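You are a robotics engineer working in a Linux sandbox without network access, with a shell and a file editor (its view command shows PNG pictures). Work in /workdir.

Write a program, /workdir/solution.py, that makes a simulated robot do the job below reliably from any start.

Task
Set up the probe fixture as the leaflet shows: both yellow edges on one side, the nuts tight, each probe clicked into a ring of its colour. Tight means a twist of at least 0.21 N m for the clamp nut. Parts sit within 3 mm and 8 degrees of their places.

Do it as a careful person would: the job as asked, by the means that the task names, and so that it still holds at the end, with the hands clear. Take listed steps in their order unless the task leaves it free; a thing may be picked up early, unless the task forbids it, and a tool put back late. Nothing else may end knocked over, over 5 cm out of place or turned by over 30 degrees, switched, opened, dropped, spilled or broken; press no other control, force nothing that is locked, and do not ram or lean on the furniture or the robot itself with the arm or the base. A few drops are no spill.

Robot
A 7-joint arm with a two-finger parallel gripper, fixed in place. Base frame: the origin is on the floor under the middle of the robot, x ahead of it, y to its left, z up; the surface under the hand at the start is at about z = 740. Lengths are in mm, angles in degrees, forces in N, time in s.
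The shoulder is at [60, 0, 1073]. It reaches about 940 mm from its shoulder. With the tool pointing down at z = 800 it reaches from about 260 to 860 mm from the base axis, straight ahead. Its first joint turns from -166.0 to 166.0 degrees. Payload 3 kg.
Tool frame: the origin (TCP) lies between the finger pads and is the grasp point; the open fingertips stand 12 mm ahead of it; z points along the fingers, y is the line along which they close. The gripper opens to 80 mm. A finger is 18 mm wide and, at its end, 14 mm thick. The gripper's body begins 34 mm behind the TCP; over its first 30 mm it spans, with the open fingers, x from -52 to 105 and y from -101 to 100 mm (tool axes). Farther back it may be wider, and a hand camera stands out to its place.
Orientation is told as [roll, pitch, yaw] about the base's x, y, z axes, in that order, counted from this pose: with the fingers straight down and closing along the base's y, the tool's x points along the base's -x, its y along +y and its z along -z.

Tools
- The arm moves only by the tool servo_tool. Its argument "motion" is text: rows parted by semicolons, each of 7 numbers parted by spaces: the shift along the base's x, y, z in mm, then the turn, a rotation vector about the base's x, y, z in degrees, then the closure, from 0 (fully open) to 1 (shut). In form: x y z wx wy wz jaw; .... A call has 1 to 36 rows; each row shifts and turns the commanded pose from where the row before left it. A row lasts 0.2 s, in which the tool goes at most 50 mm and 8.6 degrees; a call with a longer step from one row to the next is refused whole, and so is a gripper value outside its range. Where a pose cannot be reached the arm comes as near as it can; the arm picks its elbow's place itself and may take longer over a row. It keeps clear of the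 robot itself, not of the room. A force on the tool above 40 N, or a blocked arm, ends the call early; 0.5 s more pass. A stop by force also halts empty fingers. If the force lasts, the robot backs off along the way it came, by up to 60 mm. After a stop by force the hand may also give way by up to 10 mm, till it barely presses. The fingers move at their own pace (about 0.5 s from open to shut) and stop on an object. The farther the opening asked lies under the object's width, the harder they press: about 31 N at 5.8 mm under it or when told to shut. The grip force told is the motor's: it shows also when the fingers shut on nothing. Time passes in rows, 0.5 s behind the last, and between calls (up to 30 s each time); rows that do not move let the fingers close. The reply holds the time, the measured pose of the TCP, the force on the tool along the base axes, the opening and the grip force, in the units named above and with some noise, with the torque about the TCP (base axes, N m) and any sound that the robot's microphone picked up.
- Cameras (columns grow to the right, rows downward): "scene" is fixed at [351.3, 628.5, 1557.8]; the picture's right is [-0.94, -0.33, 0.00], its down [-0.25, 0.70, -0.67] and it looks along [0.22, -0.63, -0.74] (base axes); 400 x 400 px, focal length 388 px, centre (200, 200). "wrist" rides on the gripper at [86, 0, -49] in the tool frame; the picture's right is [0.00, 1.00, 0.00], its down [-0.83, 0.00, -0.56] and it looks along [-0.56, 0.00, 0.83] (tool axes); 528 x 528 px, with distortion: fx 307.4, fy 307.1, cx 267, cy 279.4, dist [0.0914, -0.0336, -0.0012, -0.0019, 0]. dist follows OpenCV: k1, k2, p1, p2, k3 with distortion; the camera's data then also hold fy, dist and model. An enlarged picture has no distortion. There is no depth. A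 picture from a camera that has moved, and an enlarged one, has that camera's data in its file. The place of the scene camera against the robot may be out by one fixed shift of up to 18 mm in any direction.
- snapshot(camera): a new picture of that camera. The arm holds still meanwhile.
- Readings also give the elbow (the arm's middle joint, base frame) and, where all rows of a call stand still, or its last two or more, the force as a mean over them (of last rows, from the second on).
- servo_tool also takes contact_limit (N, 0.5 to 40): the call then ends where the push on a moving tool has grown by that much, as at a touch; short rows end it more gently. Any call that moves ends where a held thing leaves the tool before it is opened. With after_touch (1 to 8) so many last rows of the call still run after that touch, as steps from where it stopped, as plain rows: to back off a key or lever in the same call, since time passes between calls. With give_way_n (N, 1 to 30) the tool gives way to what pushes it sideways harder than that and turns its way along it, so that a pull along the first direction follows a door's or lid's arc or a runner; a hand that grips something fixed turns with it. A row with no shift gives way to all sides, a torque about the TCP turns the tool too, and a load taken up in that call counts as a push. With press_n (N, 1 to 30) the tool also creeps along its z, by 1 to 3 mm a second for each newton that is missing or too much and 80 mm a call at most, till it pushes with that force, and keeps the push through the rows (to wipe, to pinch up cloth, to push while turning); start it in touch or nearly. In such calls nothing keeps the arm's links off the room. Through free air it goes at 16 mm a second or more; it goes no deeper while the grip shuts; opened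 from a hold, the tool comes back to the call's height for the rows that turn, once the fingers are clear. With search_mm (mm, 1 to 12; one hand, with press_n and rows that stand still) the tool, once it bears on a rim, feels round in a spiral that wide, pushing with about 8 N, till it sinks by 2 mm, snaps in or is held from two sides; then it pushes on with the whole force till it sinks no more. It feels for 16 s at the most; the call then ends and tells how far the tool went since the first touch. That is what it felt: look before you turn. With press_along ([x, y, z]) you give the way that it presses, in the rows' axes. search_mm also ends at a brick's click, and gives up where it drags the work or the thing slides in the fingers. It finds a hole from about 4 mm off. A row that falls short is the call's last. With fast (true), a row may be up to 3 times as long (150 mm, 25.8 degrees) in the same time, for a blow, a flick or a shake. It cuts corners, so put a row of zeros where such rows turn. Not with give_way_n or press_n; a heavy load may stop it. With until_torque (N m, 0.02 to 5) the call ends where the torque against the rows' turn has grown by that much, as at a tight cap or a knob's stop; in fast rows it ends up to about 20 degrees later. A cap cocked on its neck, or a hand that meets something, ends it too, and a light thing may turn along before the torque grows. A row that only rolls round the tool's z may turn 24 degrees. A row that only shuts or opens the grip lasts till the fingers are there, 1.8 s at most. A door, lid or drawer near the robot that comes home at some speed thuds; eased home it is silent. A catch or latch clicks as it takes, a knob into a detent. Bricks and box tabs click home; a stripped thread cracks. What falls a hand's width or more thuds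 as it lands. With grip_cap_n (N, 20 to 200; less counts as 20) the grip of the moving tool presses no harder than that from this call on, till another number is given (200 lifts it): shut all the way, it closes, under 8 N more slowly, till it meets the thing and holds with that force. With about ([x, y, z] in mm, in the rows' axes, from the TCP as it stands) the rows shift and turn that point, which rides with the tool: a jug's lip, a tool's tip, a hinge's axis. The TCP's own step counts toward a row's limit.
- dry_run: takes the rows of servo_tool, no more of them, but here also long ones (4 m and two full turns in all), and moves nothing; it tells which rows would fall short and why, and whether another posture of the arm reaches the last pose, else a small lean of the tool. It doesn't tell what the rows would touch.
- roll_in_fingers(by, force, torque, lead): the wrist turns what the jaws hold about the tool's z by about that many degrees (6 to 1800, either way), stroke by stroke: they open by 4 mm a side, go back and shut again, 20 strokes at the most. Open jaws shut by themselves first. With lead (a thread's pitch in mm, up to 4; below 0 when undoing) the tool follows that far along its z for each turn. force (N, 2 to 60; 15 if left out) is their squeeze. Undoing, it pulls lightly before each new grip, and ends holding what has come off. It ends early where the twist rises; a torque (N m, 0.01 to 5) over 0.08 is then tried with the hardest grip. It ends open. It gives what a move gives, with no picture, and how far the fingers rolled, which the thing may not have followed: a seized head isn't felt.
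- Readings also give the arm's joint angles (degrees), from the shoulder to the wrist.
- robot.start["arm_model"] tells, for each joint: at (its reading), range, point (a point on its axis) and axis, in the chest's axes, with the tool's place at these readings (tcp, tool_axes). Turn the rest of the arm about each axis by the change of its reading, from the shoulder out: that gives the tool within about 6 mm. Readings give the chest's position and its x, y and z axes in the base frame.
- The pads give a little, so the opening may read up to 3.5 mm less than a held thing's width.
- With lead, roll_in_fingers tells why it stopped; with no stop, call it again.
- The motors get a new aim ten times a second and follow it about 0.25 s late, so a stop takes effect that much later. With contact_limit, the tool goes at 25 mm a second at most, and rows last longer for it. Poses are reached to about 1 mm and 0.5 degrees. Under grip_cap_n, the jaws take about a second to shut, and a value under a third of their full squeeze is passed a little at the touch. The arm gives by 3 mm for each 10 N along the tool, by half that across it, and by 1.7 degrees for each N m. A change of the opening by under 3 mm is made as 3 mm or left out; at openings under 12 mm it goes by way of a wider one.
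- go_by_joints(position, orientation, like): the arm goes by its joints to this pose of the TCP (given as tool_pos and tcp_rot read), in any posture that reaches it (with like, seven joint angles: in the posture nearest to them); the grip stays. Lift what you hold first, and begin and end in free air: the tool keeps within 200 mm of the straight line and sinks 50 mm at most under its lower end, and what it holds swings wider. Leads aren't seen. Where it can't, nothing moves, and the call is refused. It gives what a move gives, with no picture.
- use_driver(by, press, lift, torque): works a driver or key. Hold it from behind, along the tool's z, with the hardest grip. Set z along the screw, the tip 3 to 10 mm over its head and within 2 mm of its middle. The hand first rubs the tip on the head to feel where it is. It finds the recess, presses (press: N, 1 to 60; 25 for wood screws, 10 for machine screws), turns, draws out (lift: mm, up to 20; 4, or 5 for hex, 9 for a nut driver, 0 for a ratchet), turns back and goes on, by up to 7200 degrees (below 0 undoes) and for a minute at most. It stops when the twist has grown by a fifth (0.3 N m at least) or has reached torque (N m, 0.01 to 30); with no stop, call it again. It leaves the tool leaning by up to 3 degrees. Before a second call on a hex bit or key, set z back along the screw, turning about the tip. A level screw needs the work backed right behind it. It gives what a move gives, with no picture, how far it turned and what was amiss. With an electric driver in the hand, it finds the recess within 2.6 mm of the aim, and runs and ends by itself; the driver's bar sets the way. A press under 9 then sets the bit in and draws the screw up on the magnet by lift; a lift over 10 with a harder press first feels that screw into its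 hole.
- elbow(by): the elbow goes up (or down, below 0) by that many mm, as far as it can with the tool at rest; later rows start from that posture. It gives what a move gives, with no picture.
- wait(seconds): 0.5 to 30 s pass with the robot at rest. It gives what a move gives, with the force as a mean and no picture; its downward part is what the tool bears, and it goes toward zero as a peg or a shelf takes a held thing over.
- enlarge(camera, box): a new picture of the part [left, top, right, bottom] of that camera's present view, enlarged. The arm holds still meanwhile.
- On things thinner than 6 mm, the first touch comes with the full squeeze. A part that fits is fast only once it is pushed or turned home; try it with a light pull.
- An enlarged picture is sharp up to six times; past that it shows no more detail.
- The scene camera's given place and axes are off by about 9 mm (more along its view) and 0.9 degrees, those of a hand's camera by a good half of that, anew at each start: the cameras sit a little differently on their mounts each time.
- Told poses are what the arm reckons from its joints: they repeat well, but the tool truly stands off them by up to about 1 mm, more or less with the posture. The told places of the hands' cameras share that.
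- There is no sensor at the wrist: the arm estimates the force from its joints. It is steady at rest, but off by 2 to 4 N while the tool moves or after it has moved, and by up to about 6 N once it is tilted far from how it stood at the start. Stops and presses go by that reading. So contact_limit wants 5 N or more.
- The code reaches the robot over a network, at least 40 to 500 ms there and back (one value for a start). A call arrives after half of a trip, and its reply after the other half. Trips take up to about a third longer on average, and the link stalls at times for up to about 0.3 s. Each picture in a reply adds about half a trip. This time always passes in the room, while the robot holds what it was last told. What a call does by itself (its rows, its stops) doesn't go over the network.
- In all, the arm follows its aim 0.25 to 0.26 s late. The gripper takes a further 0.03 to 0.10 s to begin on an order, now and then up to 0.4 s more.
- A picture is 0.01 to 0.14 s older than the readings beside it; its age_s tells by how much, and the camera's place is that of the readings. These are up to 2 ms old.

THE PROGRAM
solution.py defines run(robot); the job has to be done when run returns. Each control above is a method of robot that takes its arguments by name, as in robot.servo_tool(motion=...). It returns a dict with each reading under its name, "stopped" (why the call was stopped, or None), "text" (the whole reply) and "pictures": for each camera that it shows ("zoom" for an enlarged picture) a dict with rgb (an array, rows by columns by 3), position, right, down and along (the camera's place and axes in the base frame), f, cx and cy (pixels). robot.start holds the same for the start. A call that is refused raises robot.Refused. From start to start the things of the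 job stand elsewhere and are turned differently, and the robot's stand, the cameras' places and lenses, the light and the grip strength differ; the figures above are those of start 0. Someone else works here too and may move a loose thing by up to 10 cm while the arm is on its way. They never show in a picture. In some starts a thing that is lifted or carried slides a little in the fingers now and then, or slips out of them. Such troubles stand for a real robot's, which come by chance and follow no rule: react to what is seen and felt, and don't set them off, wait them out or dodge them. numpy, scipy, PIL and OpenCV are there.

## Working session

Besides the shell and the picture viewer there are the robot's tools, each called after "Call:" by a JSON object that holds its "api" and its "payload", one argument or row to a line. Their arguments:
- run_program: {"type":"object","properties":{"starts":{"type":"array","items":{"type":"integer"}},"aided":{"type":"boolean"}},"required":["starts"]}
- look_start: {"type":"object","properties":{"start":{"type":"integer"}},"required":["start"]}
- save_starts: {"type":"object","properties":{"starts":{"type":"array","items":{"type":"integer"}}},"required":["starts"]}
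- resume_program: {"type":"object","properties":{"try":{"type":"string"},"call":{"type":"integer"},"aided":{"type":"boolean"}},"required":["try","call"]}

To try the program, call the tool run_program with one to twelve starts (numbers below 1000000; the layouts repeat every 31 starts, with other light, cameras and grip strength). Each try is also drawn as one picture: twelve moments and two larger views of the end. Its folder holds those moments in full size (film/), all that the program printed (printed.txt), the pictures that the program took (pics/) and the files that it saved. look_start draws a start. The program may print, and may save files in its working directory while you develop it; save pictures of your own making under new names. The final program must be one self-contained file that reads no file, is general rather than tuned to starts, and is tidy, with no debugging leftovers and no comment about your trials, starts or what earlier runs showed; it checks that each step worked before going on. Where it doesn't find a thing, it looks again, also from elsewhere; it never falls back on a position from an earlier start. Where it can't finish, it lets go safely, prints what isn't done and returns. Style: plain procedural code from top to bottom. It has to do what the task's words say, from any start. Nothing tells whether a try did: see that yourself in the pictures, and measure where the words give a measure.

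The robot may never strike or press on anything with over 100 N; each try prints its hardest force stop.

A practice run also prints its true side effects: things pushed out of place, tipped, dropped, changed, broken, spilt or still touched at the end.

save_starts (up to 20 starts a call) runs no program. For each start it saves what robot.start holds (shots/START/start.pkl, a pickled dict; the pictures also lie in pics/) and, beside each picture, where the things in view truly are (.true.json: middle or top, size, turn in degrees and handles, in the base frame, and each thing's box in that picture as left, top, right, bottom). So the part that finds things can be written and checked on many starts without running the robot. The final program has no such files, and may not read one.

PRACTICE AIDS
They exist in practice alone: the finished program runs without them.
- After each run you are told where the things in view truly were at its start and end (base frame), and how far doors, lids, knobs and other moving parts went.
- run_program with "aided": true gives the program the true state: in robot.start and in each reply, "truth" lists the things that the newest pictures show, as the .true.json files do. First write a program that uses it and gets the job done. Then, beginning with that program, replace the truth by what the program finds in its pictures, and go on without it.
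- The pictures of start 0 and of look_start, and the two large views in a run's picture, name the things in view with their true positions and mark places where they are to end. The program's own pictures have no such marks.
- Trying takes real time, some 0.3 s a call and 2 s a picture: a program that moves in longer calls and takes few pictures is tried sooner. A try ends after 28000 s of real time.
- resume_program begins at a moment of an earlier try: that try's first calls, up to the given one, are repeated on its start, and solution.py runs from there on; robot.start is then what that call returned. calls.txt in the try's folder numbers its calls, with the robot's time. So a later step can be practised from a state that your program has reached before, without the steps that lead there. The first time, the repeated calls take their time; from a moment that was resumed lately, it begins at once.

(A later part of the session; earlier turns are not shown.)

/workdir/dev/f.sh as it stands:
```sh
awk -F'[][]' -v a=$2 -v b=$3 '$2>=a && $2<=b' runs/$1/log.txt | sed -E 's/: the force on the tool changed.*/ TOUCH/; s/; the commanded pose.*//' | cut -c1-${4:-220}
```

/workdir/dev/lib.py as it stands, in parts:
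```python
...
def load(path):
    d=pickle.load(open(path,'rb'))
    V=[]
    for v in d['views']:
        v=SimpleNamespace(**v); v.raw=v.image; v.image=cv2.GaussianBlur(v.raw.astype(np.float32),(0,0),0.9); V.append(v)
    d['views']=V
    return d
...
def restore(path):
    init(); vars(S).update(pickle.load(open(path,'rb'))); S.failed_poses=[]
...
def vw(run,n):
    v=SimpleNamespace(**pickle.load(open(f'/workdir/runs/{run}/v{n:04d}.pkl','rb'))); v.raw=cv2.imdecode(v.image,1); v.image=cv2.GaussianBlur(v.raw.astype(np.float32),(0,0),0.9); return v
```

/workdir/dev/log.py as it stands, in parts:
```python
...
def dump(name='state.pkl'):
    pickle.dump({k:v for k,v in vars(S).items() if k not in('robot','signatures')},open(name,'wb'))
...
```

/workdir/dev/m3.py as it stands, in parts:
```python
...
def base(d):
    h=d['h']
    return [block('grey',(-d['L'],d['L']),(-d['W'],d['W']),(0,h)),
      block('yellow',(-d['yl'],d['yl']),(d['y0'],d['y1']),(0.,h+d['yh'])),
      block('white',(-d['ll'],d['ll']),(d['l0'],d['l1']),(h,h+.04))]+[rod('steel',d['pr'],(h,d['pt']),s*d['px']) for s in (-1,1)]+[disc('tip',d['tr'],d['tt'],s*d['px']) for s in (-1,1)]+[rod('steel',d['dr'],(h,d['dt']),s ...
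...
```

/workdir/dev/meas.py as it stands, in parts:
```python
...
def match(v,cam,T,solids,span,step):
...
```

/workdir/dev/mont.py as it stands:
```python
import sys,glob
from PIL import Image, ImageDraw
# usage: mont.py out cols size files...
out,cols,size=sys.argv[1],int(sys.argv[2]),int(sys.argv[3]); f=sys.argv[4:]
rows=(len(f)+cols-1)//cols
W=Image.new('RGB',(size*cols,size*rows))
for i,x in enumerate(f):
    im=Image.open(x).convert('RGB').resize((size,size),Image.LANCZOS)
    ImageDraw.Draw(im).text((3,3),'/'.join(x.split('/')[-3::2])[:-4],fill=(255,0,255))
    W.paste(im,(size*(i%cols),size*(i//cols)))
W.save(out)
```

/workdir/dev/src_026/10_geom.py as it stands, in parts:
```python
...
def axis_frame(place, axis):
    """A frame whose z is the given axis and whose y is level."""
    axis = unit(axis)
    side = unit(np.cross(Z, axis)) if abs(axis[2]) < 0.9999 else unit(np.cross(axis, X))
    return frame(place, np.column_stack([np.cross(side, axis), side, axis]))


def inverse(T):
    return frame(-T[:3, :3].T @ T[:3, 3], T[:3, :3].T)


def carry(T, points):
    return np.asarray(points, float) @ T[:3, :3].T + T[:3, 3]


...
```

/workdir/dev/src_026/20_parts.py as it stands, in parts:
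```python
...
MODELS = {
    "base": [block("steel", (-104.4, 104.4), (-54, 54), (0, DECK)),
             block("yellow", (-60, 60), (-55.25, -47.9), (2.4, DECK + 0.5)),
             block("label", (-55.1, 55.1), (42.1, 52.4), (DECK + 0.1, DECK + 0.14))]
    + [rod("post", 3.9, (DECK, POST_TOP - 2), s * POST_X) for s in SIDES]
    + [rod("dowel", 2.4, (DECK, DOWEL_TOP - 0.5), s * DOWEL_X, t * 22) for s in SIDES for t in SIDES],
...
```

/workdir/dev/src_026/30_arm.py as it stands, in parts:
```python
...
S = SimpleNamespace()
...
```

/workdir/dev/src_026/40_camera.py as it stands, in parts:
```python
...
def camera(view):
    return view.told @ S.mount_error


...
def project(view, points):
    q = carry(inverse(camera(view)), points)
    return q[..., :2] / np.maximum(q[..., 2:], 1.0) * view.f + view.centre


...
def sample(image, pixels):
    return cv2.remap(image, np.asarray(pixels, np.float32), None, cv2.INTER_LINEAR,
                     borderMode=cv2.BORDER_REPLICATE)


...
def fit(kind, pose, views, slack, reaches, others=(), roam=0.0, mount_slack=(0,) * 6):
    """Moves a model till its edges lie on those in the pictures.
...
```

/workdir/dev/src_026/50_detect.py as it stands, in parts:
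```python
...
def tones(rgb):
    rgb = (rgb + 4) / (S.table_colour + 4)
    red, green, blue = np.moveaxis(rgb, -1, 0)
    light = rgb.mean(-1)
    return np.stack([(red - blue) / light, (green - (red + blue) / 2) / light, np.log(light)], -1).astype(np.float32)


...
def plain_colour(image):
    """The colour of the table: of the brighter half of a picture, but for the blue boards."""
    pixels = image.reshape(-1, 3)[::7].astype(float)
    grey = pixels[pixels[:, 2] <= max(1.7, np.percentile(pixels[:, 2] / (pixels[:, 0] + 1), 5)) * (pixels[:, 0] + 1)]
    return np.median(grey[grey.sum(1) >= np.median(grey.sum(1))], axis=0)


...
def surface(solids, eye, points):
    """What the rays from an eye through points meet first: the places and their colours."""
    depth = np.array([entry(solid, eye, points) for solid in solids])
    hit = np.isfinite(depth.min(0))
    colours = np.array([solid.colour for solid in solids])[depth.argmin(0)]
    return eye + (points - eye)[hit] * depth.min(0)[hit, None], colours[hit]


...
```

```bash
cd /workdir && bash dev/f.sh 027_start16 0 40 250; bash dev/f.sh 027_start16 570 625 200; bash dev/f.sh 027_start12 185 215 200
```

```text
[15] calibrate [619.5 -73.9 739.8] -90.31 [ 2.5  2.1 -1.5]
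[15] leaflet [ 49.3 212.7   5.7] z[ 0.04 -0.87  0.49] yaw2.6
[18] survey [315.  40.   0.] nut:91 nut:89 black:78 grey:76 black:76 red:72 brown:66 blue:61 grey:55 brown:49
[21] survey [-315.   40.    0.] nut:91 nut:89 black:78 grey:76 black:76 red:72 brown:66 blue:61 grey:55 brown:49 jaw:84 jaw:78 tube:71 tube:66 plate:62 unit:48
[24] survey [ 120. -130.    0.] nut:91 nut:89 black:78 grey:76 black:76 red:72 brown:66 blue:61 grey:55 jaw:84 jaw:78 tube:71 tube:66 plate:62 unit:48 brown:74 grey:47
[27] survey [-120. -130.    0.] nut:91 nut:89 black:78 grey:76 black:76 red:72 brown:66 blue:61 grey:55 jaw:84 jaw:78 tube:71 tube:66 plate:62 brown:74 grey:47 unit:69
[30] survey [ 430. -140.    0.] nut:91 nut:89 black:78 grey:76 black:76 red:72 brown:66 blue:61 jaw:84 jaw:78 tube:71 tube:66 plate:62 brown:74 unit:69 grey:56
[33] survey [-430. -140.    0.] nut:91 nut:89 black:78 grey:76 black:76 red:72 brown:66 blue:61 jaw:84 jaw:78 tube:71 tube:66 plate:62 brown:74 unit:69 grey:56
[36] survey [-0. 90.  0.] nut:91 nut:89 black:78 grey:76 black:76 red:72 brown:66 blue:61 jaw:84 jaw:78 tube:71 tube:66 plate:62 brown:74 unit:69 grey:56
[36] == done bearings
[570] survey [462.  64.   0.] 160 probe grey:80 red:72 brown:66 blue:61
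[573] survey [315.  40.   0.] 160 probe grey:80 red:72 brown:66 blue:61
[576] survey [ 0.  0. 94.] 130 probe grey:80 red:72 brown:66 blue:61 black:38
[582] examine probe black False 0.38 [ 36.6   4.1 138.6] z[-0.02  0.03 -1.  ] yaw90.9
[585] survey [315.  40.   0.] 225 probe grey:80 red:72 brown:66 blue:61
[588] survey [200. 170.   0.] 225 probe grey:80 red:72 brown:66 blue:61
[591] survey [ 430. -140.    0.] 225 probe grey:80 red:72 brown:66 blue:61
[594] survey [480. 190.   0.] 225 probe grey:80 red:72 brown:66 blue:61
[597] survey [ 120. -130.    0.] 225 probe grey:80 red:72 brown:66 blue:49
[600] survey [-0. 90.  0.] 225 probe grey:80 red:72 brown:66 blue:49
[603] survey [   0. -260.    0.] 225 probe grey:80 red:72 brown:66 blue:49
[606] survey [-120. -130.    0.] 225 probe grey:80 red:72 brown:66 blue:49
[609] survey [-200.  170.    0.] 225 probe grey:80 red:72 brown:66 blue:49
[612] survey [-315.   40.    0.] 225 probe grey:80 red:72 brown:66 blue:49
[615] survey [-430. -140.    0.] 225 probe grey:80 red:72 brown:66 blue:49
[618] survey [-480.  190.    0.] 225 probe grey:80 red:72 brown:66 blue:49
[621] survey [315.  40.   0.] 160 probe grey:80 red:72 brown:66 blue:71
[624] survey [200. 170.   0.] 160 probe grey:80 red:72 brown:66 blue:71
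[185]    servo_tool {'contact_limit': 8} z 816.8 F [2.4, -2.2, 2.2] w 29.9 
[187]  picked w 17.5 F [2.2, -1.3, 2.1] 27.5
[190]  fit measure_grip tube 0.91 d [-0.45  0.12  0.65] w [-0.4 -0.8 -0. ]
[190]  guide base [-0.46  0.17  0.02] 0.6
[192]  settle [-0.32  0.15 -0.52] [-0.24  0.31 -0.2 ]
[193]    servo_tool {'contact_limit': 8} z 912.1 F [0.6, 0.1, 0.0] w 17.5 
[194]    servo_tool {'contact_limit': 8} z 822.6 F [0.8, -1.6, 4.9] w 17.5 
[194]  sink True left 0.8 off [ 0.38 -0.25]
[194]  inserted, left 0.8
[200]  fit follow_fixture base 0.8 d [-0.85  0.49  0.01] w [ 0.   0.  -0.1]
[200]  fit confirm tube 0.48 d [ 0.39 -0.12  0.16] w [ 0.1 -0.   0. ]
[200]  fit confirm tube 0.48 d [ 0.32 -0.29 -3.15] w [ 0.4 -0.2 -0. ]
[200]  fit confirm tube 0.28 d [ 0.42 -0.03  2.38] w [-0.8  0.2  0. ]
[200]  fit confirm tube 0.27 d [ 0.36 -0.15 -0.32] w [ 0.1 -0.2 -0. ]
[200] TROUBLE in confirm the tube does not sit in its place hand [-79.6 -17.1 189.9] z[-0.05  0.13 -0.99] yaw-71.9 [61.9, 22.1, 1.0, 112.8, 0.0, 37.1, -0.2]
[204]  fit follow_fixture base 0.74 d [ 0.31 -0.09  0.08] w [0.  0.  0.1]
[210] examine tube None True 0.62 [-85.9  -0.1  13.6] z[-0.    0.01  1.  ] yaw-45.1
[214]  fit follow_fixture base 0.73 d [-0.02 -0.32 -0.01] w [ 0.   0.  -0.6]
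[214]  fit confirm tube 0.91 d [-0.14 -0.    0.07] w [0.1 0.1 0. ]
[214]  fit confirm tube 0.91 d [ 0.05  0.   -3.39] w [ 0.   0.3 -0. ]
[214]  fit confirm tube 0.67 d [-0.07 -0.   -1.08] w [ 0.   0.2 -0. ]
[214]  fit confirm tube 0.62 d [-0.11 -0.   -0.15] w [ 0.1 -0.3 -0. ]
[214]  confirmed tube [-86.  -0.  14.] z[0. 0. 1.] yaw-44.5 cpu 552 real 1051 t 448.3
[214] == done tube
```

```bash
cd /workdir && grep -n -B14 -m1 "hardest press" runs/027_start8/log.txt | cut -c1-330; bash dev/f.sh 027_start16 545 570 250; ls runs/027_start16/o56[0-9]* runs/027_start16/o570* runs/027_start16/o018*; grep -c "hardest press" runs/02*/log.txt | grep -v ":0"
```

```text
367-[621]    servo_tool {'contact_limit': 24.0} z 852.9 F [-5.2, 6.6, 26.6] w 10.4 heard: snap
368-[622]    servo_tool {'contact_limit': 8} z 853.0 F [-4.7, 5.6, 26.6] w 10.4 
369-[628]  fit follow_fixture plate 0.96 d [ 0.2  -0.39  0.22] w [0.  0.  0.1]
370-[628]  fit confirm probe 0.96 d [-0.02  0.05 -0.05] w [ 0.4  0.5 -0. ]
371-[628]  fit confirm probe 0.96 d [ 0.14 -0.07 -3.69] w [ 0.4  0.6 -0. ]
372-[628]  fit confirm probe 0.43 d [-0.03  0.02  0.88] w [-0.5 -0.1  0. ]
373-[628]  fit confirm probe 0.42 d [ 0.09 -0.06 -2.28] w [-0.1  0.3  0. ]
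374-[628]  confirmed probe [33. 18. 75.] z[0. 0. 1.] yaw0.2 cpu 166 real 1293 t 1278.7
375-[628] == done grey
376-[634]  board [-0.6  0.5  0. ] 0.98
377-[634] examine probe black True 0.84 [351.1  52.6  14.1] z[-0.98  0.19  0.  ] yaw-100.6
378-[634] pick probe cost 3.43 w 12 spare 6.4 hand [310.5  60.5  24.5] z[ 0.69 -0.14 -0.71] yaw-11.1 ->  [ 38.1  -8.8 116.3] z[-0.36  0.61 -0.71] yaw-59.8
379-[637]  fit pick probe 0.95 d [ 0.06  0.3  -0.  ] w [ 0.  -0.   0.2]
380-[640]  settle [ 0.09  0.32 -0.38] [-0.2   0.3  -0.12]
381:[641]    servo_tool {'contact_limit': 8} z 800.8 F [-2.8, 3.1, -0.6] w 22.4 the forearm leant on something, up to 45 N | hardest press of base, trunk or arm so far: 45 N | stops so far: 1 | stopped in row 4: the arm was blocked (forearm on something outside); the commanded pose is now the measured one
[547]  fit measure_grip probe 0.96 d [ 0.15 -0.   -0.29] w [ 0.  -1.8 -0. ]
[547]  guide plate [ 0.32 -0.37 -0.67] 0.9
[551]  settle [-0.22  0.43  0.17] [-0.26  0.2   0.37]
[552]    servo_tool {'contact_limit': 8} z 866.2 F [3.5, -0.2, 2.5] w 10.9 
[553]    servo_tool {'contact_limit': 8} z 861.0 F [2.8, 0.0, 1.4] w 10.9 
[553]  sink True left -1.9 off [ 0.18 -0.27]
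[553]  inserted, left -2.64
[554]    servo_tool {'contact_limit': 24.0} z 852.5 F [-2.2, 0.5, 21.8] w 10.9 heard: snap
[555]    servo_tool {'contact_limit': 8} z 852.5 F [-0.8, -1.4, 21.8] w 10.9 
[561]  fit follow_fixture plate 0.97 d [ 0.43 -0.83  0.02] w [0. 0. 0.]
[561]  fit confirm probe 0.95 d [-0.06 -0.04 -0.29] w [ 0.7  0.2 -0. ]
[561]  fit confirm probe 0.95 d [ 0.1  -0.19 -3.84] w [ 0.9  0.3 -0. ]
[561]  fit confirm probe 0.42 d [-0.14 -0.07  1.4 ] w [-0.3 -0.3  0. ]
[561]  fit confirm probe 0.4 d [-0.04 -0.16 -1.68] w [0.  0.3 0. ]
[561]  confirmed probe [33. 18. 75.] z[0. 0. 1.] yaw1.0 cpu 312 real 1552 t 1435.0
[561] == done grey
[567]  board [ 0.  -0.1  0. ] 0.69
[567] examine probe grey True 0.8 [459.7  93.    5.8] z[ 0.07 -1.    0.01] yaw7.2
[570] survey [462.  64.   0.] 160 probe grey:80 red:72 brown:66 blue:61
runs/027_start16/o018_survey.jpg
runs/027_start16/o560_confirm.jpg
runs/027_start16/o561_follow_fixture.jpg
runs/027_start16/o564_examine.jpg
runs/027_start16/o567_examine.jpg
runs/027_start16/o570_survey.jpg
runs/027_start8/log.txt:32
```

```bash
cd /workdir && python dev/mont.py /tmp/m.png 3 640 runs/027_start16/o564_examine.jpg runs/027_start16/o567_examine.jpg runs/027_start16/o570_survey.jpg; bash dev/f.sh 027_start8 641 690 200 | cut -c1-200; grep -E "^6(3[5-9]|4[0-2]) " runs/027_start8/calls.txt; ls runs/027_start8/film
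```

```text
[641]    servo_tool {'contact_limit': 8} z 800.8 F [-2.8, 3.1, -0.6] w 22.4 the forearm leant on something, up to 45 N | hardest press of base, trunk or arm so far: 45 N | stops so far: 1 | stopped in
[645] survey [322.  58.   0.] 160 red:70 black:84 brown:83 blue:72
[645] TROUBLE in pick the fingers met something beside the probe hand [337.2  58.2 283.7] z[ 0.1   0.   -0.99] yaw0.8 [-10.6, 32.8, -24.2, 82.9, 8.7, 63.6, -125.2]
[649]  fit follow_fixture plate 0.99 d [0.14 0.5  0.17] w [0. 0. 0.]
[655]  board [-0.2  0.   0. ] 0.97
[655] examine probe black True 0.83 [351.5  52.2  14.9] z[-0.98  0.2  -0.03] yaw54.7
[655] pick probe cost 4.24 w 12 spare 9 hand [319.6  58.6  22.9] z[ 0.16 -0.03 -0.99] yaw-11.4 ->  [  82.8 -136.6   14.7] z[-0.11  0.07 -0.99] yaw150.2
[658]  fit pick probe 0.92 d [-0.01  0.18  0.  ] w [ 0. -0.  0.]
[658]  settle [-0.15  0.35 -0.21] [ 0.03 -0.    0.24]
[659]    servo_tool {'contact_limit': 8} z 762.6 F [0.7, 2.2, 1.7] w 22.4 hardest press of base, trunk or arm so far: 45 N | stops so far: 1
[661]  picked w 10.6 F [0.2, -0.7, -0.4] 44.2
[664]  fit measure_grip probe 0.89 d [ 0.01  0.01 -0.57] w [-0.  -1.4  0. ]
[665]    servo_tool {'contact_limit': 8} z 754.7 F [-0.1, 1.1, 1.2] w 10.4 hardest press of base, trunk or arm so far: 45 N | stops so far: 1
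[672]    joints [-11.210677419682275, 5, 0, 115, 0, 60, -62.0] [-10.1, -9.2, -1.2, 134.1, -0.4, 55.1, -57.4] None
[674] examine probe black True 0.79 [  54.4 -119.8    6.4] z[ 0.87 -0.5  -0.01] yaw65.1
[674] pick probe cost 3.5 w 12 spare 9 hand [  90.2 -140.5   16.4] z[-0.62  0.36 -0.7 ] yaw150.0 ->  [ 38.2  -8.9 116.2] z[-0.36  0.61 -0.71] yaw-59.8
[677]  fit pick probe 0.94 d [-0.63 -0.31 -0.01] w [-0.   0.  -0.1]
[678]  settle [-0.32 -0.18 -0.15] [-0.02  0.11 -0.27]
[679]    servo_tool {'contact_limit': 8} z 755.9 F [2.5, 4.0, 1.9] w 24.5 hardest press of base, trunk or arm so far: 45 N | stops so far: 1
[681]  picked w 10.4 F [1.0, 1.7, 0.7] 43.5
[684]  fit measure_grip probe 0.97 d [-0.33  0.06  0.34] w [-0.2 -1.3  0.1]
[684]  guide plate [-0.2  -0.02  0.11] 0.93
[686]  settle [-0.26  0.23  0.25] [-0.43  0.17 -0.05]
[687]    servo_tool {'contact_limit': 8} z 870.0 F [3.4, -1.3, 3.1] w 10.4 hardest press of base, trunk or arm so far: 45 N | stops so far: 1
[688]    servo_tool {'contact_limit': 8} z 862.5 F [1.5, -1.5, 3.3] w 10.4 hardest press of base, trunk or arm so far: 45 N | stops so far: 1
[688]  sink True left -3.4 off [ 0.64 -0.37]
[688]  inserted, left -3.26
[689]    servo_tool {'contact_limit': 24.0} z 855.9 F [-2.5, -0.6, 23.3] w 10.4 heard: snap | hardest press of base, trunk or arm so far: 45 N | stops so far: 1
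[690]    servo_tool {'contact_limit': 8} z 855.9 F [-1.6, -1.9, 23.8] w 10.4 hardest press of base, trunk or arm so far: 45 N | stops so far: 1
635 1293.5 s dry_run
636 1301.1 s servo_tool
637 1301.3 s enlarge
638 1302.3 s servo_tool
639 1303.1 s servo_tool
640 1304.0 s servo_tool
641 1305.4 s servo_tool
642 1306.3 s servo_tool
00_0s.png
01_46s.png
02_93s.png
03_162s.png
04_225s.png
05_323s.png
06_477s.png
07_721s.png
08_1024s.png
09_1263s.png
10_1484s.png
11_1686s.png
```

View /tmp/m.png

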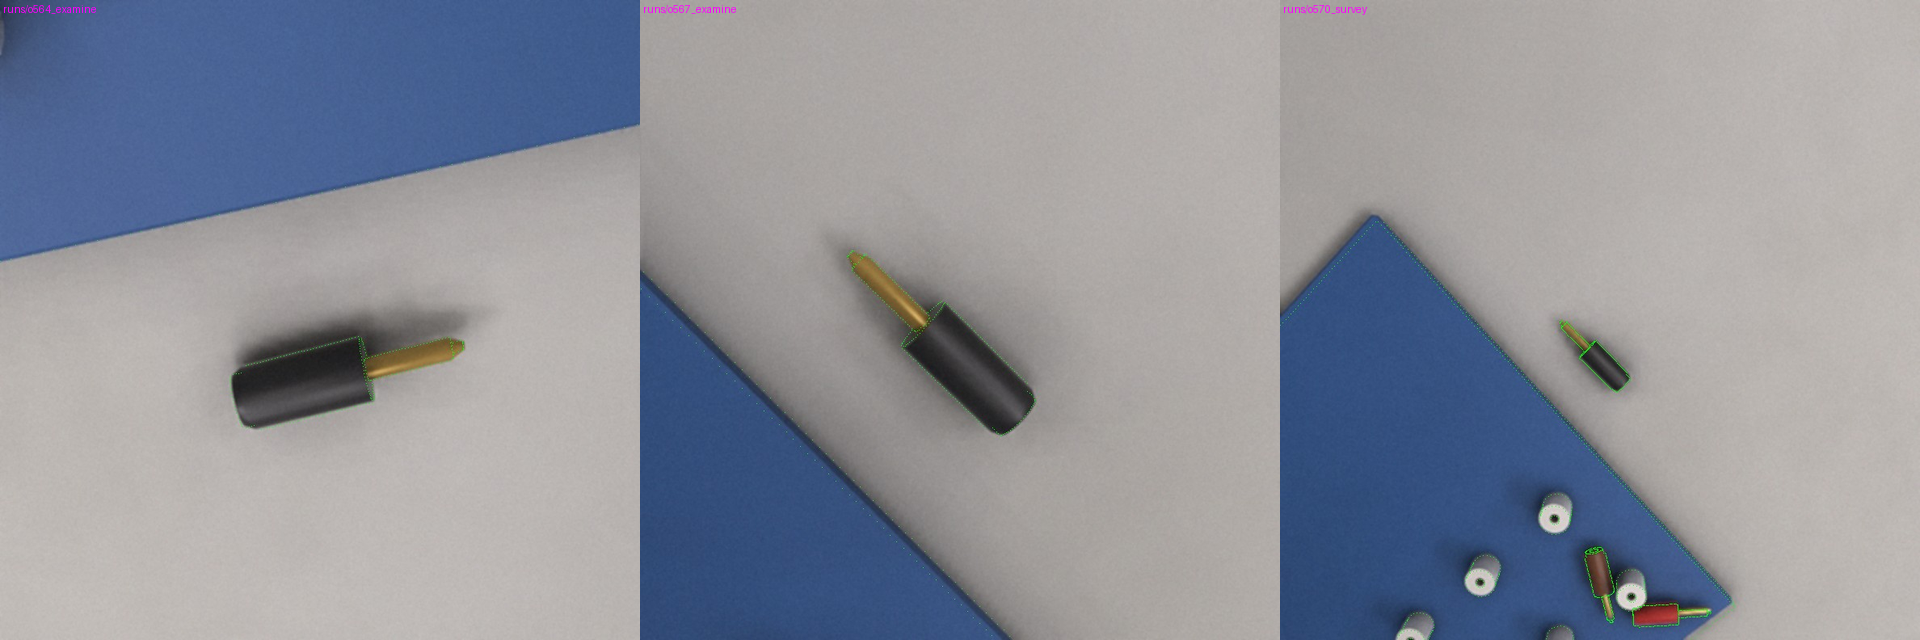

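```bash
cd /workdir && cat > dev/t27.py <<'E'
exec(open('/workdir/dev/lib.py').read())
import re
out=[]
for d in sorted(glob.glob('runs/02[67]_start*')):
    run=os.path.basename(d); states=sorted(glob.glob(d+'/s*.pkl'))
    for line in open(d+'/log.txt'):
        m=re.match(r'\[(\d+)\] examine probe (\w+) True ([\d.]+) \[(.*?)\] z\[(.*?)\]',line)
        if not m: continue
        n=int(m[1]); st=[s for s in states if int(s[-8:-4])<n][-1]; restore(st)
        pose=S.base.pose@axis_frame(np.array(m[4].split(),float),np.array(m[5].split(),float))
        vs=sorted(int(f[-8:-4]) for f in glob.glob(d+'/v*.pkl')); vs=[vw(run,k) for k in [k for k in vs if k<=n][-2:]]
        pose,sc=fit('probe',pose,vs,[3,3,3,4,4,4],[2,1.5,1,.7],roam=4)
        out.append((run,n,m[2],sc,pose,S.table_colour,S.mount_error,[v.n for v in vs]))
pickle.dump(out,open('dev/probes.pkl','wb')); print(len(out))
E
time python dev/t27.py
cat > dev/t28.py <<'E'
exec(open('/workdir/dev/lib.py').read())
out=pickle.load(open('dev/probes.pkl','rb'))
for run,n,c,sc,pose,tc,me,ns in out:
    if c not in('grey','black'): continue
    S.table_colour,S.mount_error=tc,me; row=''
    for k in ns:
        v=vw(run,k); sol=MODELS['probe']
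        spots=np.random.default_rng(0).uniform(-0.6,0.6,(80,3))*sol[0].half+sol[0].middle
        pl,nm=surface(sol,carry(inverse(pose),camera(v)[:3,3]),spots)
        rgb=sample(v.image,project(v,carry(pose,pl))[None])[0]; t=tones(rgb)
        row+=f' | L{np.percentile(t[:,2],[15,50,85])} loc {np.log(plain_colour(v.image).mean()/tc.mean()):.2f} max {np.log(np.percentile(v.image.mean(2),99)/tc.mean()):.2f}'
    print(run[2:],n,c,round(sc,2),'z',round(pose[2,3]-740),tc.mean().round(),row)
E
python dev/t28.py
```

```text
216
6_start0 478 grey 0.95 z 13 169.0  | L[-0.09 -0.    0.06] loc 0.18 max 0.36 | L[-0.04  0.02  0.04] loc 0.22 max 0.40
6_start0 496 grey 0.93 z 5 169.0  | L[-0.29 -0.22 -0.18] loc -0.01 max 0.03 | L[-0.19 -0.13 -0.06] loc 0.05 max 0.08
6_start0 529 black 0.92 z 5 169.0  | L[-1.39 -1.11 -0.89] loc 0.07 max 0.33 | L[-1.22 -1.06 -0.86] loc 0.10 max 0.13
6_start0 547 black 0.94 z 4 169.0  | L[-1.22 -1.14 -1.03] loc 0.11 max 0.15 | L[-1.29 -0.93 -0.7 ] loc 0.09 max 0.13
6_start0 656 grey 0.95 z 13 179.0  | L[-0.31 -0.22 -0.18] loc 0.01 max 0.18 | L[-0.48 -0.28 -0.16] loc 0.07 max 0.23
6_start0 677 grey 0.93 z 5 179.0  | L[-0.28 -0.14 -0.06] loc 0.02 max 0.07 | L[-0.15 -0.11 -0.07] loc 0.05 max 0.07
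6_start0 710 black 0.95 z 13 179.0  | L[-1.28 -1.18 -1.07] loc 0.02 max 0.07 | L[-1.43 -1.25 -0.77] loc 0.02 max 0.07
6_start0 732 black 0.92 z 5 179.0  | L[-1.34 -1.27 -1.18] loc -0.01 max 0.04 | L[-1.15 -0.94 -0.68] loc 0.10 max 0.14
6_start2 301 grey 0.94 z 15 157.0  | L[-0.62 -0.41 -0.33] loc -0.05 max 0.16 | L[-0.35 -0.3  -0.27] loc 0.13 max 0.18
6_start2 329 black 0.8 z 10 157.0  | L[-1.35 -0.97 -0.77] loc -0.23 max -0.14 | L[-1.48 -1.13 -0.82] loc -0.16 max -0.14
6_start2 348 black 0.87 z 5 157.0  | L[-1.66 -1.58 -1.45] loc -0.26 max -0.23 | L[-1.57 -1.2  -1.01] loc -0.15 max -0.13
6_start2 429 grey 0.93 z 13 157.0  | L[-0.4  -0.33 -0.29] loc -0.06 max 0.12 | L[-0.56 -0.34 -0.21] loc 0.13 max 0.20
6_start2 448 grey 0.83 z 4 157.0  | L[-0.48 -0.37 -0.19] loc -0.14 max -0.10 | L[-0.39 -0.26 -0.21] loc -0.16 max -0.14
6_start2 476 black 0.91 z 13 157.0  | L[-1.42 -1.29 -1.15] loc -0.05 max 0.20 | L[-1.54 -1.41 -1.31] loc -0.08 max 0.19
6_start2 497 black 0.92 z 5 157.0  | L[-1.66 -1.53 -0.9 ] loc -0.23 max -0.19 | L[-1.45 -1.14 -0.97] loc -0.18 max -0.16
6_start22 365 grey 0.96 z 13 173.0  | L[-0.15 -0.02  0.1 ] loc 0.19 max 0.37 | L[-0.14 -0.06 -0.01] loc 0.06 max 0.26
6_start22 384 grey 0.92 z 6 173.0  | L[-0.18 -0.07  0.  ] loc 0.08 max 0.11 | L[-0.17 -0.06 -0.01] loc 0.04 max 0.07
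6_start22 416 black 0.93 z 5 173.0  | L[-1.36 -1.01 -0.83] loc -0.01 max 0.20 | L[-1.23 -1.05 -0.94] loc 0.18 max 0.20
6_start22 437 black 0.9 z 6 173.0  | L[-1.32 -1.28 -1.23] loc 0.03 max 0.07 | L[-1.32 -1.12 -0.85] loc 0.07 max 0.10
6_start22 532 grey 0.95 z 14 173.0  | L[-0.25 -0.16 -0.12] loc 0.17 max 0.22 | L[-0.39 -0.17 -0.06] loc 0.22 max 0.28
6_start22 553 grey 0.9 z 6 173.0  | L[-0.28 -0.16 -0.09] loc -0.03 max 0.01 | L[-0.16 -0.07 -0.  ] loc 0.04 max 0.06
6_start22 583 black 0.93 z 14 173.0  | L[-1.18 -0.88 -0.56] loc 0.09 max 0.13 | L[-1.43 -1.25 -0.9 ] loc 0.01 max 0.05
6_start22 604 black 0.96 z 5 173.0  | L[-1.45 -1.34 -1.03] loc 0.03 max 0.06 | L[-1.31 -1.25 -1.18] loc 0.07 max 0.09
6_start23 293 grey 0.94 z 14 144.0  | L[-0.59 -0.26 -0.03] loc 0.12 max 0.30 | L[0.01 0.08 0.13] loc 0.19 max 0.37
6_start23 323 black 0.91 z 5 144.0  | L[-1.2  -0.85 -0.54] loc 0.01 max 0.05 | L[-1.43 -1.13 -0.84] loc -0.03 max -0.00
6_start23 344 black 0.92 z 5 144.0  | L[-1.35 -1.27 -1.21] loc 0.08 max 0.11 | L[-1.25 -1.01 -0.78] loc 0.10 max 0.13
6_start23 429 grey 0.95 z 13 144.0  | L[-0.18 -0.11 -0.05] loc 0.12 max 0.38 | L[-0.48 -0.29 -0.17] loc 0.10 max 0.29
6_start23 450 grey 0.9 z 5 144.0  | L[-0.34 -0.21 -0.12] loc -0.04 max -0.00 | L[-0.17 -0.13 -0.09] loc 0.04 max 0.06
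6_start23 480 black 0.91 z 12 144.0  | L[-1.55 -1.5  -1.41] loc -0.03 max 0.26 | L[-1.4  -1.35 -1.29] loc 0.04 max 0.31
6_start23 498 black 0.92 z 6 144.0  | L[-1.17 -0.76 -0.58] loc 0.11 max 0.15 | L[-1.33 -1.03 -0.78] loc 0.08 max 0.10
6_start5 342 grey 0.87 z 13 159.0  | L[-0.56 -0.33 -0.17] loc -0.02 max 0.16 | L[-0.19 -0.12 -0.04] loc 0.02 max 0.20
6_start5 363 grey 0.91 z 6 159.0  | L[-0.32 -0.26 -0.21] loc -0.09 max -0.06 | L[-0.36 -0.19 -0.08] loc 0.02 max 0.06
6_start5 394 black 0.88 z 6 159.0  | L[-1.56 -1.43 -1.23] loc 0.01 max 0.05 | L[-1.53 -1.14 -0.77] loc -0.00 max 0.05
6_start5 414 black 0.91 z 5 159.0  | L[-1.27 -0.86 -0.64] loc 0.01 max 0.04 | L[-1.34 -1.19 -0.97] loc -0.00 max 0.02
6_start5 493 grey 0.94 z 13 159.0  | L[-0.26 -0.14 -0.08] loc -0.03 max 0.21 | L[-0.38 -0.15 -0.01] loc 0.11 max 0.31
6_start5 514 grey 0.86 z 5 159.0  | L[-0.31 -0.26 -0.21] loc -0.07 max -0.05 | L[-0.22 -0.13 -0.06] loc 0.03 max 0.07
6_start5 542 black 0.85 z 5 159.0  | L[-1.48 -1.35 -1.13] loc -0.15 max -0.01 | L[-1.56 -1.29 -1.05] loc -0.17 max -0.00
6_start5 561 black 0.91 z 6 159.0  | L[-1.43 -1.31 -1.22] loc -0.04 max -0.01 | L[-1.37 -0.96 -0.67] loc 0.05 max 0.10
7_start10 621 grey 0.94 z 13 189.0  | L[-0.15 -0.03  0.05] loc 0.20 max 0.29 | L[-0.24 -0.1  -0.04] loc 0.22 max 0.27
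7_start10 642 grey 0.9 z 5 189.0  | L[-0.33 -0.25 -0.22] loc -0.05 max -0.02 | L[-0.2  -0.14 -0.08] loc 0.03 max 0.06
7_start10 747 grey 0.9 z 6 189.0  | L[-0.34 -0.29 -0.26] loc -0.04 max -0.01 | L[-0.24 -0.18 -0.15] loc 0.03 max 0.07
7_start10 757 grey 0.93 z 5 189.0  | L[-0.38 -0.31 -0.26] loc -0.06 max -0.02 | L[-0.3  -0.27 -0.23] loc -0.05 max -0.02
7_start10 810 black 0.93 z 4 195.0  | L[-1.31 -1.01 -0.77] loc 0.01 max 0.05 | L[-1.56 -1.37 -1.03] loc -0.13 max -0.10
7_start10 1265 grey 0.94 z 12 187.0  | L[-0.36 -0.18 -0.14] loc -0.00 max 0.26 | L[-0.29 -0.16 -0.11] loc -0.13 max 0.22
7_start10 1285 grey 0.93 z 4 187.0  | L[-0.26 -0.19 -0.15] loc 0.02 max 0.05 | L[-0.21 -0.16 -0.1 ] loc 0.01 max 0.05
7_start10 1346 black 0.86 z 12 187.0  | L[-1.6  -1.34 -1.2 ] loc -0.15 max -0.05 | L[-1.19 -1.03 -0.79] loc 0.05 max 0.08
7_start12 529 grey 0.83 z 15 128.0  | L[-0.37 -0.14 -0.05] loc 0.19 max 0.38 | L[-0.17 -0.09 -0.02] loc 0.14 max 0.41
7_start12 550 grey 0.89 z 5 128.0  | L[-0.2  -0.1  -0.04] loc 0.10 max 0.14 | L[-0.16 -0.08 -0.03] loc 0.10 max 0.13
7_start12 579 black 0.93 z 6 128.0  | L[-1.51 -1.39 -0.92] loc 0.10 max 0.14 | L[-1.21 -0.73 -0.49] loc 0.20 max 0.23
7_start12 663 grey 0.93 z 14 128.0  | L[-0.13 -0.04  0.01] loc 0.28 max 0.33 | L[-0.22 -0.02  0.12] loc 0.41 max 0.44
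7_start12 686 grey 0.95 z 14 128.0  | L[-0.31 -0.13  0.09] loc 0.19 max 0.41 | L[-0.02  0.08  0.14] loc 0.22 max 0.44
7_start12 696 grey 0.92 z 13 128.0  | L[-0.14 -0.03  0.01] loc 0.07 max 0.32 | L[-0.34 -0.14  0.  ] loc 0.09 max 0.32
7_start12 717 grey 0.89 z 6 128.0  | L[-0.18 -0.07 -0.01] loc 0.13 max 0.19 | L[-0.02  0.07  0.13] loc 0.24 max 0.28
7_start12 744 black 0.92 z 14 141.0  | L[-1.39 -1.2  -1.05] loc -0.03 max 0.25 | L[-1.37 -1.02 -0.77] loc -0.09 max 0.19
7_start12 765 black 0.92 z 5 141.0  | L[-1.42 -1.1  -0.83] loc -0.13 max -0.08 | L[-1.41 -1.26 -1.1 ] loc 0.02 max 0.05
7_start14 296 grey 0.92 z 15 156.0  | L[-0.31 -0.19 -0.12] loc 0.11 max 0.20 | L[-0.18 -0.09 -0.03] loc 0.16 max 0.26
7_start14 315 grey 0.93 z 5 156.0  | L[-0.39 -0.27 -0.06] loc -0.01 max 0.03 | L[-0.15 -0.06 -0.02] loc 0.05 max 0.08
7_start14 344 black 0.92 z 6 156.0  | L[-1.28 -1.19 -1.06] loc 0.09 max 0.12 | L[-1.21 -0.8  -0.63] loc 0.20 max 0.25
7_start14 425 grey 0.84 z 13 156.0  | L[-0.24 -0.14 -0.09] loc 0.11 max 0.25 | L[-0.17 -0.09 -0.04] loc 0.27 max 0.34
7_start14 444 grey 0.89 z 6 156.0  | L[-0.18 -0.12 -0.09] loc 0.04 max 0.06 | L[-0.34 -0.24 -0.11] loc -0.02 max 0.03
7_start14 466 grey 0.9 z 6 156.0  | L[-0.45 -0.28 -0.24] loc -0.01 max 0.01 | L[-0.35 -0.31 -0.28] loc -0.05 max -0.03
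7_start14 485 grey 0.78 z 9 156.0  | L[-0.38 -0.24 -0.02] loc 0.02 max 0.06 | L[-0.24 -0.16 -0.1 ] loc -0.05 max -0.02
7_start14 515 black 0.92 z 11 173.0  | L[-1.28 -1.18 -1.01] loc 0.05 max 0.08 | L[-1.36 -1.   -0.77] loc 0.09 max 0.13
7_start14 534 black 0.91 z 5 173.0  | L[-1.4  -1.25 -1.09] loc -0.05 max -0.02 | L[-1.63 -1.46 -1.17] loc -0.13 max -0.06
7_start16 369 grey 0.81 z 16 137.0  | L[-0.23 -0.08 -0.01] loc 0.29 max 0.37 | L[-0.07 -0.03  0.  ] loc 0.39 max 0.44
7_start16 390 grey 0.91 z 6 137.0  | L[-0.01  0.03  0.07] loc 0.20 max 0.23 | L[-0.09  0.05  0.12] loc 0.25 max 0.29
7_start16 419 black 0.83 z 5 137.0  | L[-1.23 -1.03 -0.82] loc 0.15 max 0.20 | L[-1.51 -1.26 -1.15] loc 0.06 max 0.10
7_start16 440 black 0.9 z 5 137.0  | L[-1.25 -1.14 -1.07] loc 0.13 max 0.16 | L[-1.24 -0.94 -0.68] loc 0.18 max 0.22
7_start16 515 grey 0.91 z 13 137.0  | L[-0.02  0.08  0.16] loc 0.40 max 0.44 | L[-0.17  0.02  0.13] loc 0.40 max 0.40
7_start16 536 grey 0.78 z 7 137.0  | L[-0.17 -0.05  0.01] loc 0.10 max 0.13 | L[-0.1  -0.03  0.02] loc 0.15 max 0.17
7_start16 567 grey 0.91 z 6 137.0  | L[-1.28 -0.92 -0.51] loc 0.29 max 0.31 | L[-1.04 -0.78 -0.57] loc 0.21 max 0.25
7_start17 272 grey 0.89 z 13 162.0  | L[-0.29 -0.18 -0.1 ] loc 0.02 max 0.23 | L[-0.42 -0.21 -0.02] loc 0.10 max 0.31
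7_start17 293 grey 0.92 z 6 162.0  | L[-0.51 -0.35 -0.14] loc -0.10 max -0.04 | L[-0.18 -0.09 -0.02] loc 0.03 max 0.06
7_start17 322 black 0.92 z 14 162.0  | L[-1.35 -0.95 -0.67] loc -0.06 max -0.02 | L[-1.34 -0.98 -0.71] loc 0.02 max 0.11
7_start17 404 grey 0.82 z 14 162.0  | L[-0.2  -0.1  -0.06] loc 0.23 max 0.28 | L[-0.28 -0.12  0.06] loc 0.28 max 0.35
7_start17 423 grey 0.91 z 5 162.0  | L[-0.3  -0.17 -0.07] loc -0.02 max 0.03 | L[-0.2  -0.13 -0.09] loc 0.02 max 0.05
7_start17 452 black 0.89 z 6 162.0  | L[-1.38 -1.19 -0.93] loc 0.02 max 0.09 | L[-1.32 -1.2  -1.01] loc -0.00 max 0.03
7_start17 472 black 0.87 z 5 162.0  | L[-1.44 -1.05 -0.73] loc -0.07 max -0.02 | L[-1.37 -1.21 -1.08] loc -0.04 max -0.01
7_start18 339 grey 0.93 z 13 159.0  | L[-0.22 -0.16 -0.12] loc -0.05 max 0.22 | L[-0.08 -0.    0.07] loc 0.03 max 0.32
7_start18 358 grey 0.89 z 5 159.0  | L[-0.24 -0.19 -0.15] loc -0.04 max -0.00 | L[-0.1  -0.03  0.04] loc 0.11 max 0.15
7_start18 391 black 0.9 z 14 159.0  | L[-1.26 -0.95 -0.6 ] loc 0.03 max 0.26 | L[-1.16 -0.81 -0.64] loc 0.13 max 0.35
7_start18 410 black 0.94 z 6 159.0  | L[-1.48 -1.39 -1.19] loc -0.07 max -0.04 | L[-1.26 -0.92 -0.65] loc 0.04 max 0.07
7_start18 491 grey 0.8 z 13 159.0  | L[-0.29 -0.22 -0.18] loc -0.03 max 0.21 | L[-0.37 -0.12  0.02] loc 0.22 max 0.40
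7_start18 509 grey 0.87 z 5 159.0  | L[-0.24 -0.13 -0.07] loc 0.03 max 0.06 | L[-0.29 -0.18 -0.14] loc -0.01 max 0.02
7_start18 539 black 0.95 z 13 159.0  | L[-1.21 -1.11 -0.85] loc 0.07 max 0.10 | L[-1.39 -1.16 -0.65] loc 0.05 max 0.09
7_start18 561 black 0.88 z 4 159.0  | L[-1.34 -1.26 -1.09] loc 0.05 max 0.08 | L[-1.27 -0.9  -0.66] loc 0.05 max 0.09
7_start5 329 grey 0.89 z 14 169.0  | L[-0.46 -0.32 -0.23] loc -0.06 max 0.02 | L[-0.25 -0.18 -0.13] loc -0.07 max 0.12
7_start5 350 grey 0.92 z 5 169.0  | L[-0.29 -0.22 -0.18] loc -0.05 max -0.02 | L[-0.39 -0.23 -0.13] loc -0.03 max 0.01
7_start5 383 black 0.92 z 6 169.0  | L[-1.59 -1.48 -1.29] loc -0.05 max -0.02 | L[-1.62 -1.31 -0.8 ] loc -0.06 max -0.01
7_start5 460 grey 0.94 z 13 169.0  | L[-0.37 -0.24 -0.18] loc -0.14 max 0.10 | L[-0.53 -0.3  -0.15] loc -0.04 max 0.16
7_start5 479 grey 0.85 z 5 169.0  | L[-0.42 -0.36 -0.32] loc -0.17 max -0.15 | L[-0.26 -0.18 -0.11] loc -0.02 max 0.02
7_start5 510 black 0.91 z 5 169.0  | L[-1.55 -1.4  -1.17] loc -0.23 max -0.06 | L[-1.5  -1.24 -0.98] loc -0.10 max 0.06
7_start5 529 black 0.9 z 5 169.0  | L[-1.51 -1.39 -1.32] loc -0.12 max -0.09 | L[-1.46 -1.05 -0.77] loc -0.04 max 0.01
7_start8 427 grey 0.9 z 14 156.0  | L[-0.6  -0.32 -0.1 ] loc 0.20 max 0.28 | L[-0.27 -0.18 -0.12] loc 0.11 max 0.15
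7_start8 448 grey 0.91 z 5 156.0  | L[-0.32 -0.24 -0.18] loc -0.01 max 0.02 | L[-0.19 -0.12 -0.06] loc 0.05 max 0.09
7_start8 479 black 0.9 z 6 156.0  | L[-1.36 -1.25 -1.13] loc 0.01 max 0.04 | L[-1.35 -0.96 -0.73] loc -0.01 max 0.02
7_start8 499 black 0.89 z 6 156.0  | L[-1.27 -0.88 -0.64] loc 0.04 max 0.09 | L[-1.34 -1.24 -1.07] loc 0.01 max 0.03
7_start8 582 grey 0.93 z 13 156.0  | L[-0.36 -0.29 -0.24] loc -0.01 max 0.19 | L[-0.32 -0.23 -0.14] loc 0.05 max 0.24
7_start8 603 grey 0.91 z 5 156.0  | L[-0.25 -0.21 -0.18] loc -0.06 max -0.03 | L[-0.28 -0.11 -0.01] loc 0.10 max 0.15
7_start8 634 black 0.91 z 14 156.0  | L[-1.65 -1.53 -1.4 ] loc -0.32 max 0.17 | L[-1.42 -1.24 -0.96] loc -0.54 max 0.22
7_start8 655 black 0.86 z 14 156.0  | L[-1.5  -1.47 -1.4 ] loc -0.08 max 0.21 | L[-1.46 -1.29 -1.06] loc 0.16 max 0.20
7_start8 674 black 0.86 z 6 156.0  | L[-1.38 -1.   -0.75] loc -0.06 max -0.01 | L[-1.28 -1.19 -1.  ] loc 0.06 max 0.08
real	0m25.822s
user	0m23.496s
sys	0m1.830s
```

```bash
cd /workdir && cat > dev/t28.py <<'E'
exec(open('/workdir/dev/lib.py').read())
out=pickle.load(open('dev/probes.pkl','rb')); F={}
for run,n,c,sc,pose,tc,me,ns in out:
    if (run,n)==('027_start16',567): c='black'
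    S.table_colour,S.mount_error=tc,me; T=[]
    for k in ns:
        v=vw(run,k); sol=MODELS['probe']
        spots=np.random.default_rng(0).uniform(-0.6,0.6,(40,3)); spots=np.vstack([s.middle+spots*s.half for s in sol])
        pl,nm=surface(sol,carry(inverse(pose),camera(v)[:3,3]),spots)
        T.append(tones(sample(v.image,project(v,carry(pose,pl))[None])[0])[nm=='body'])
    row=[]
    for t in (np.vstack(T),*T):
        row.append(np.median(t[t[:,2]<=np.median(t[:,2])],0))
    F.setdefault(c,[]).append(row)
for c,r in F.items():
    r=np.array(r); print(c,len(r))
    for nm,q in (('both',r[:,0]),('single',r[:,1:].reshape(-1,3))): print('  ',nm,q.mean(0),q.std(0),q.min(0),q.max(0))
E
python dev/t28.py
```

```text
grey 56
   both [-0.08 -0.02 -0.24] [0.01 0.   0.11] [-0.1  -0.02 -0.52] [-0.06 -0.01 -0.02]
   single [-0.08 -0.02 -0.29] [0.02 0.01 0.2 ] [-0.18 -0.04 -0.9 ] [-0.05 -0.    0.08]
black 46
   both [-0.05 -0.02 -1.29] [0.01 0.   0.15] [-0.08 -0.03 -1.62] [-0.02 -0.01 -1.  ]
   single [-0.05 -0.02 -1.28] [0.01 0.01 0.18] [-0.1  -0.04 -1.65] [-0.01 -0.01 -0.82]
brown 65
   both [ 0.66 -0.12 -0.89] [0.04 0.   0.11] [ 0.57 -0.13 -1.23] [ 0.72 -0.11 -0.67]
   single [ 0.64 -0.12 -0.89] [0.07 0.01 0.14] [ 0.37 -0.14 -1.37] [ 0.75 -0.09 -0.53]
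blue 29
   both [-1.1  -0.21 -0.62] [0.04 0.   0.08] [-1.15 -0.22 -0.77] [-1.   -0.2  -0.45]
   single [-1.07 -0.21 -0.62] [0.07 0.01 0.12] [-1.17 -0.22 -0.86] [-0.89 -0.18 -0.41]
red 20
   both [ 1.24 -0.59 -0.73] [0.05 0.02 0.07] [ 1.14 -0.63 -0.96] [ 1.34 -0.55 -0.63]
   single [ 1.2  -0.57 -0.75] [0.1  0.05 0.12] [ 0.95 -0.65 -1.01] [ 1.38 -0.45 -0.53]
```

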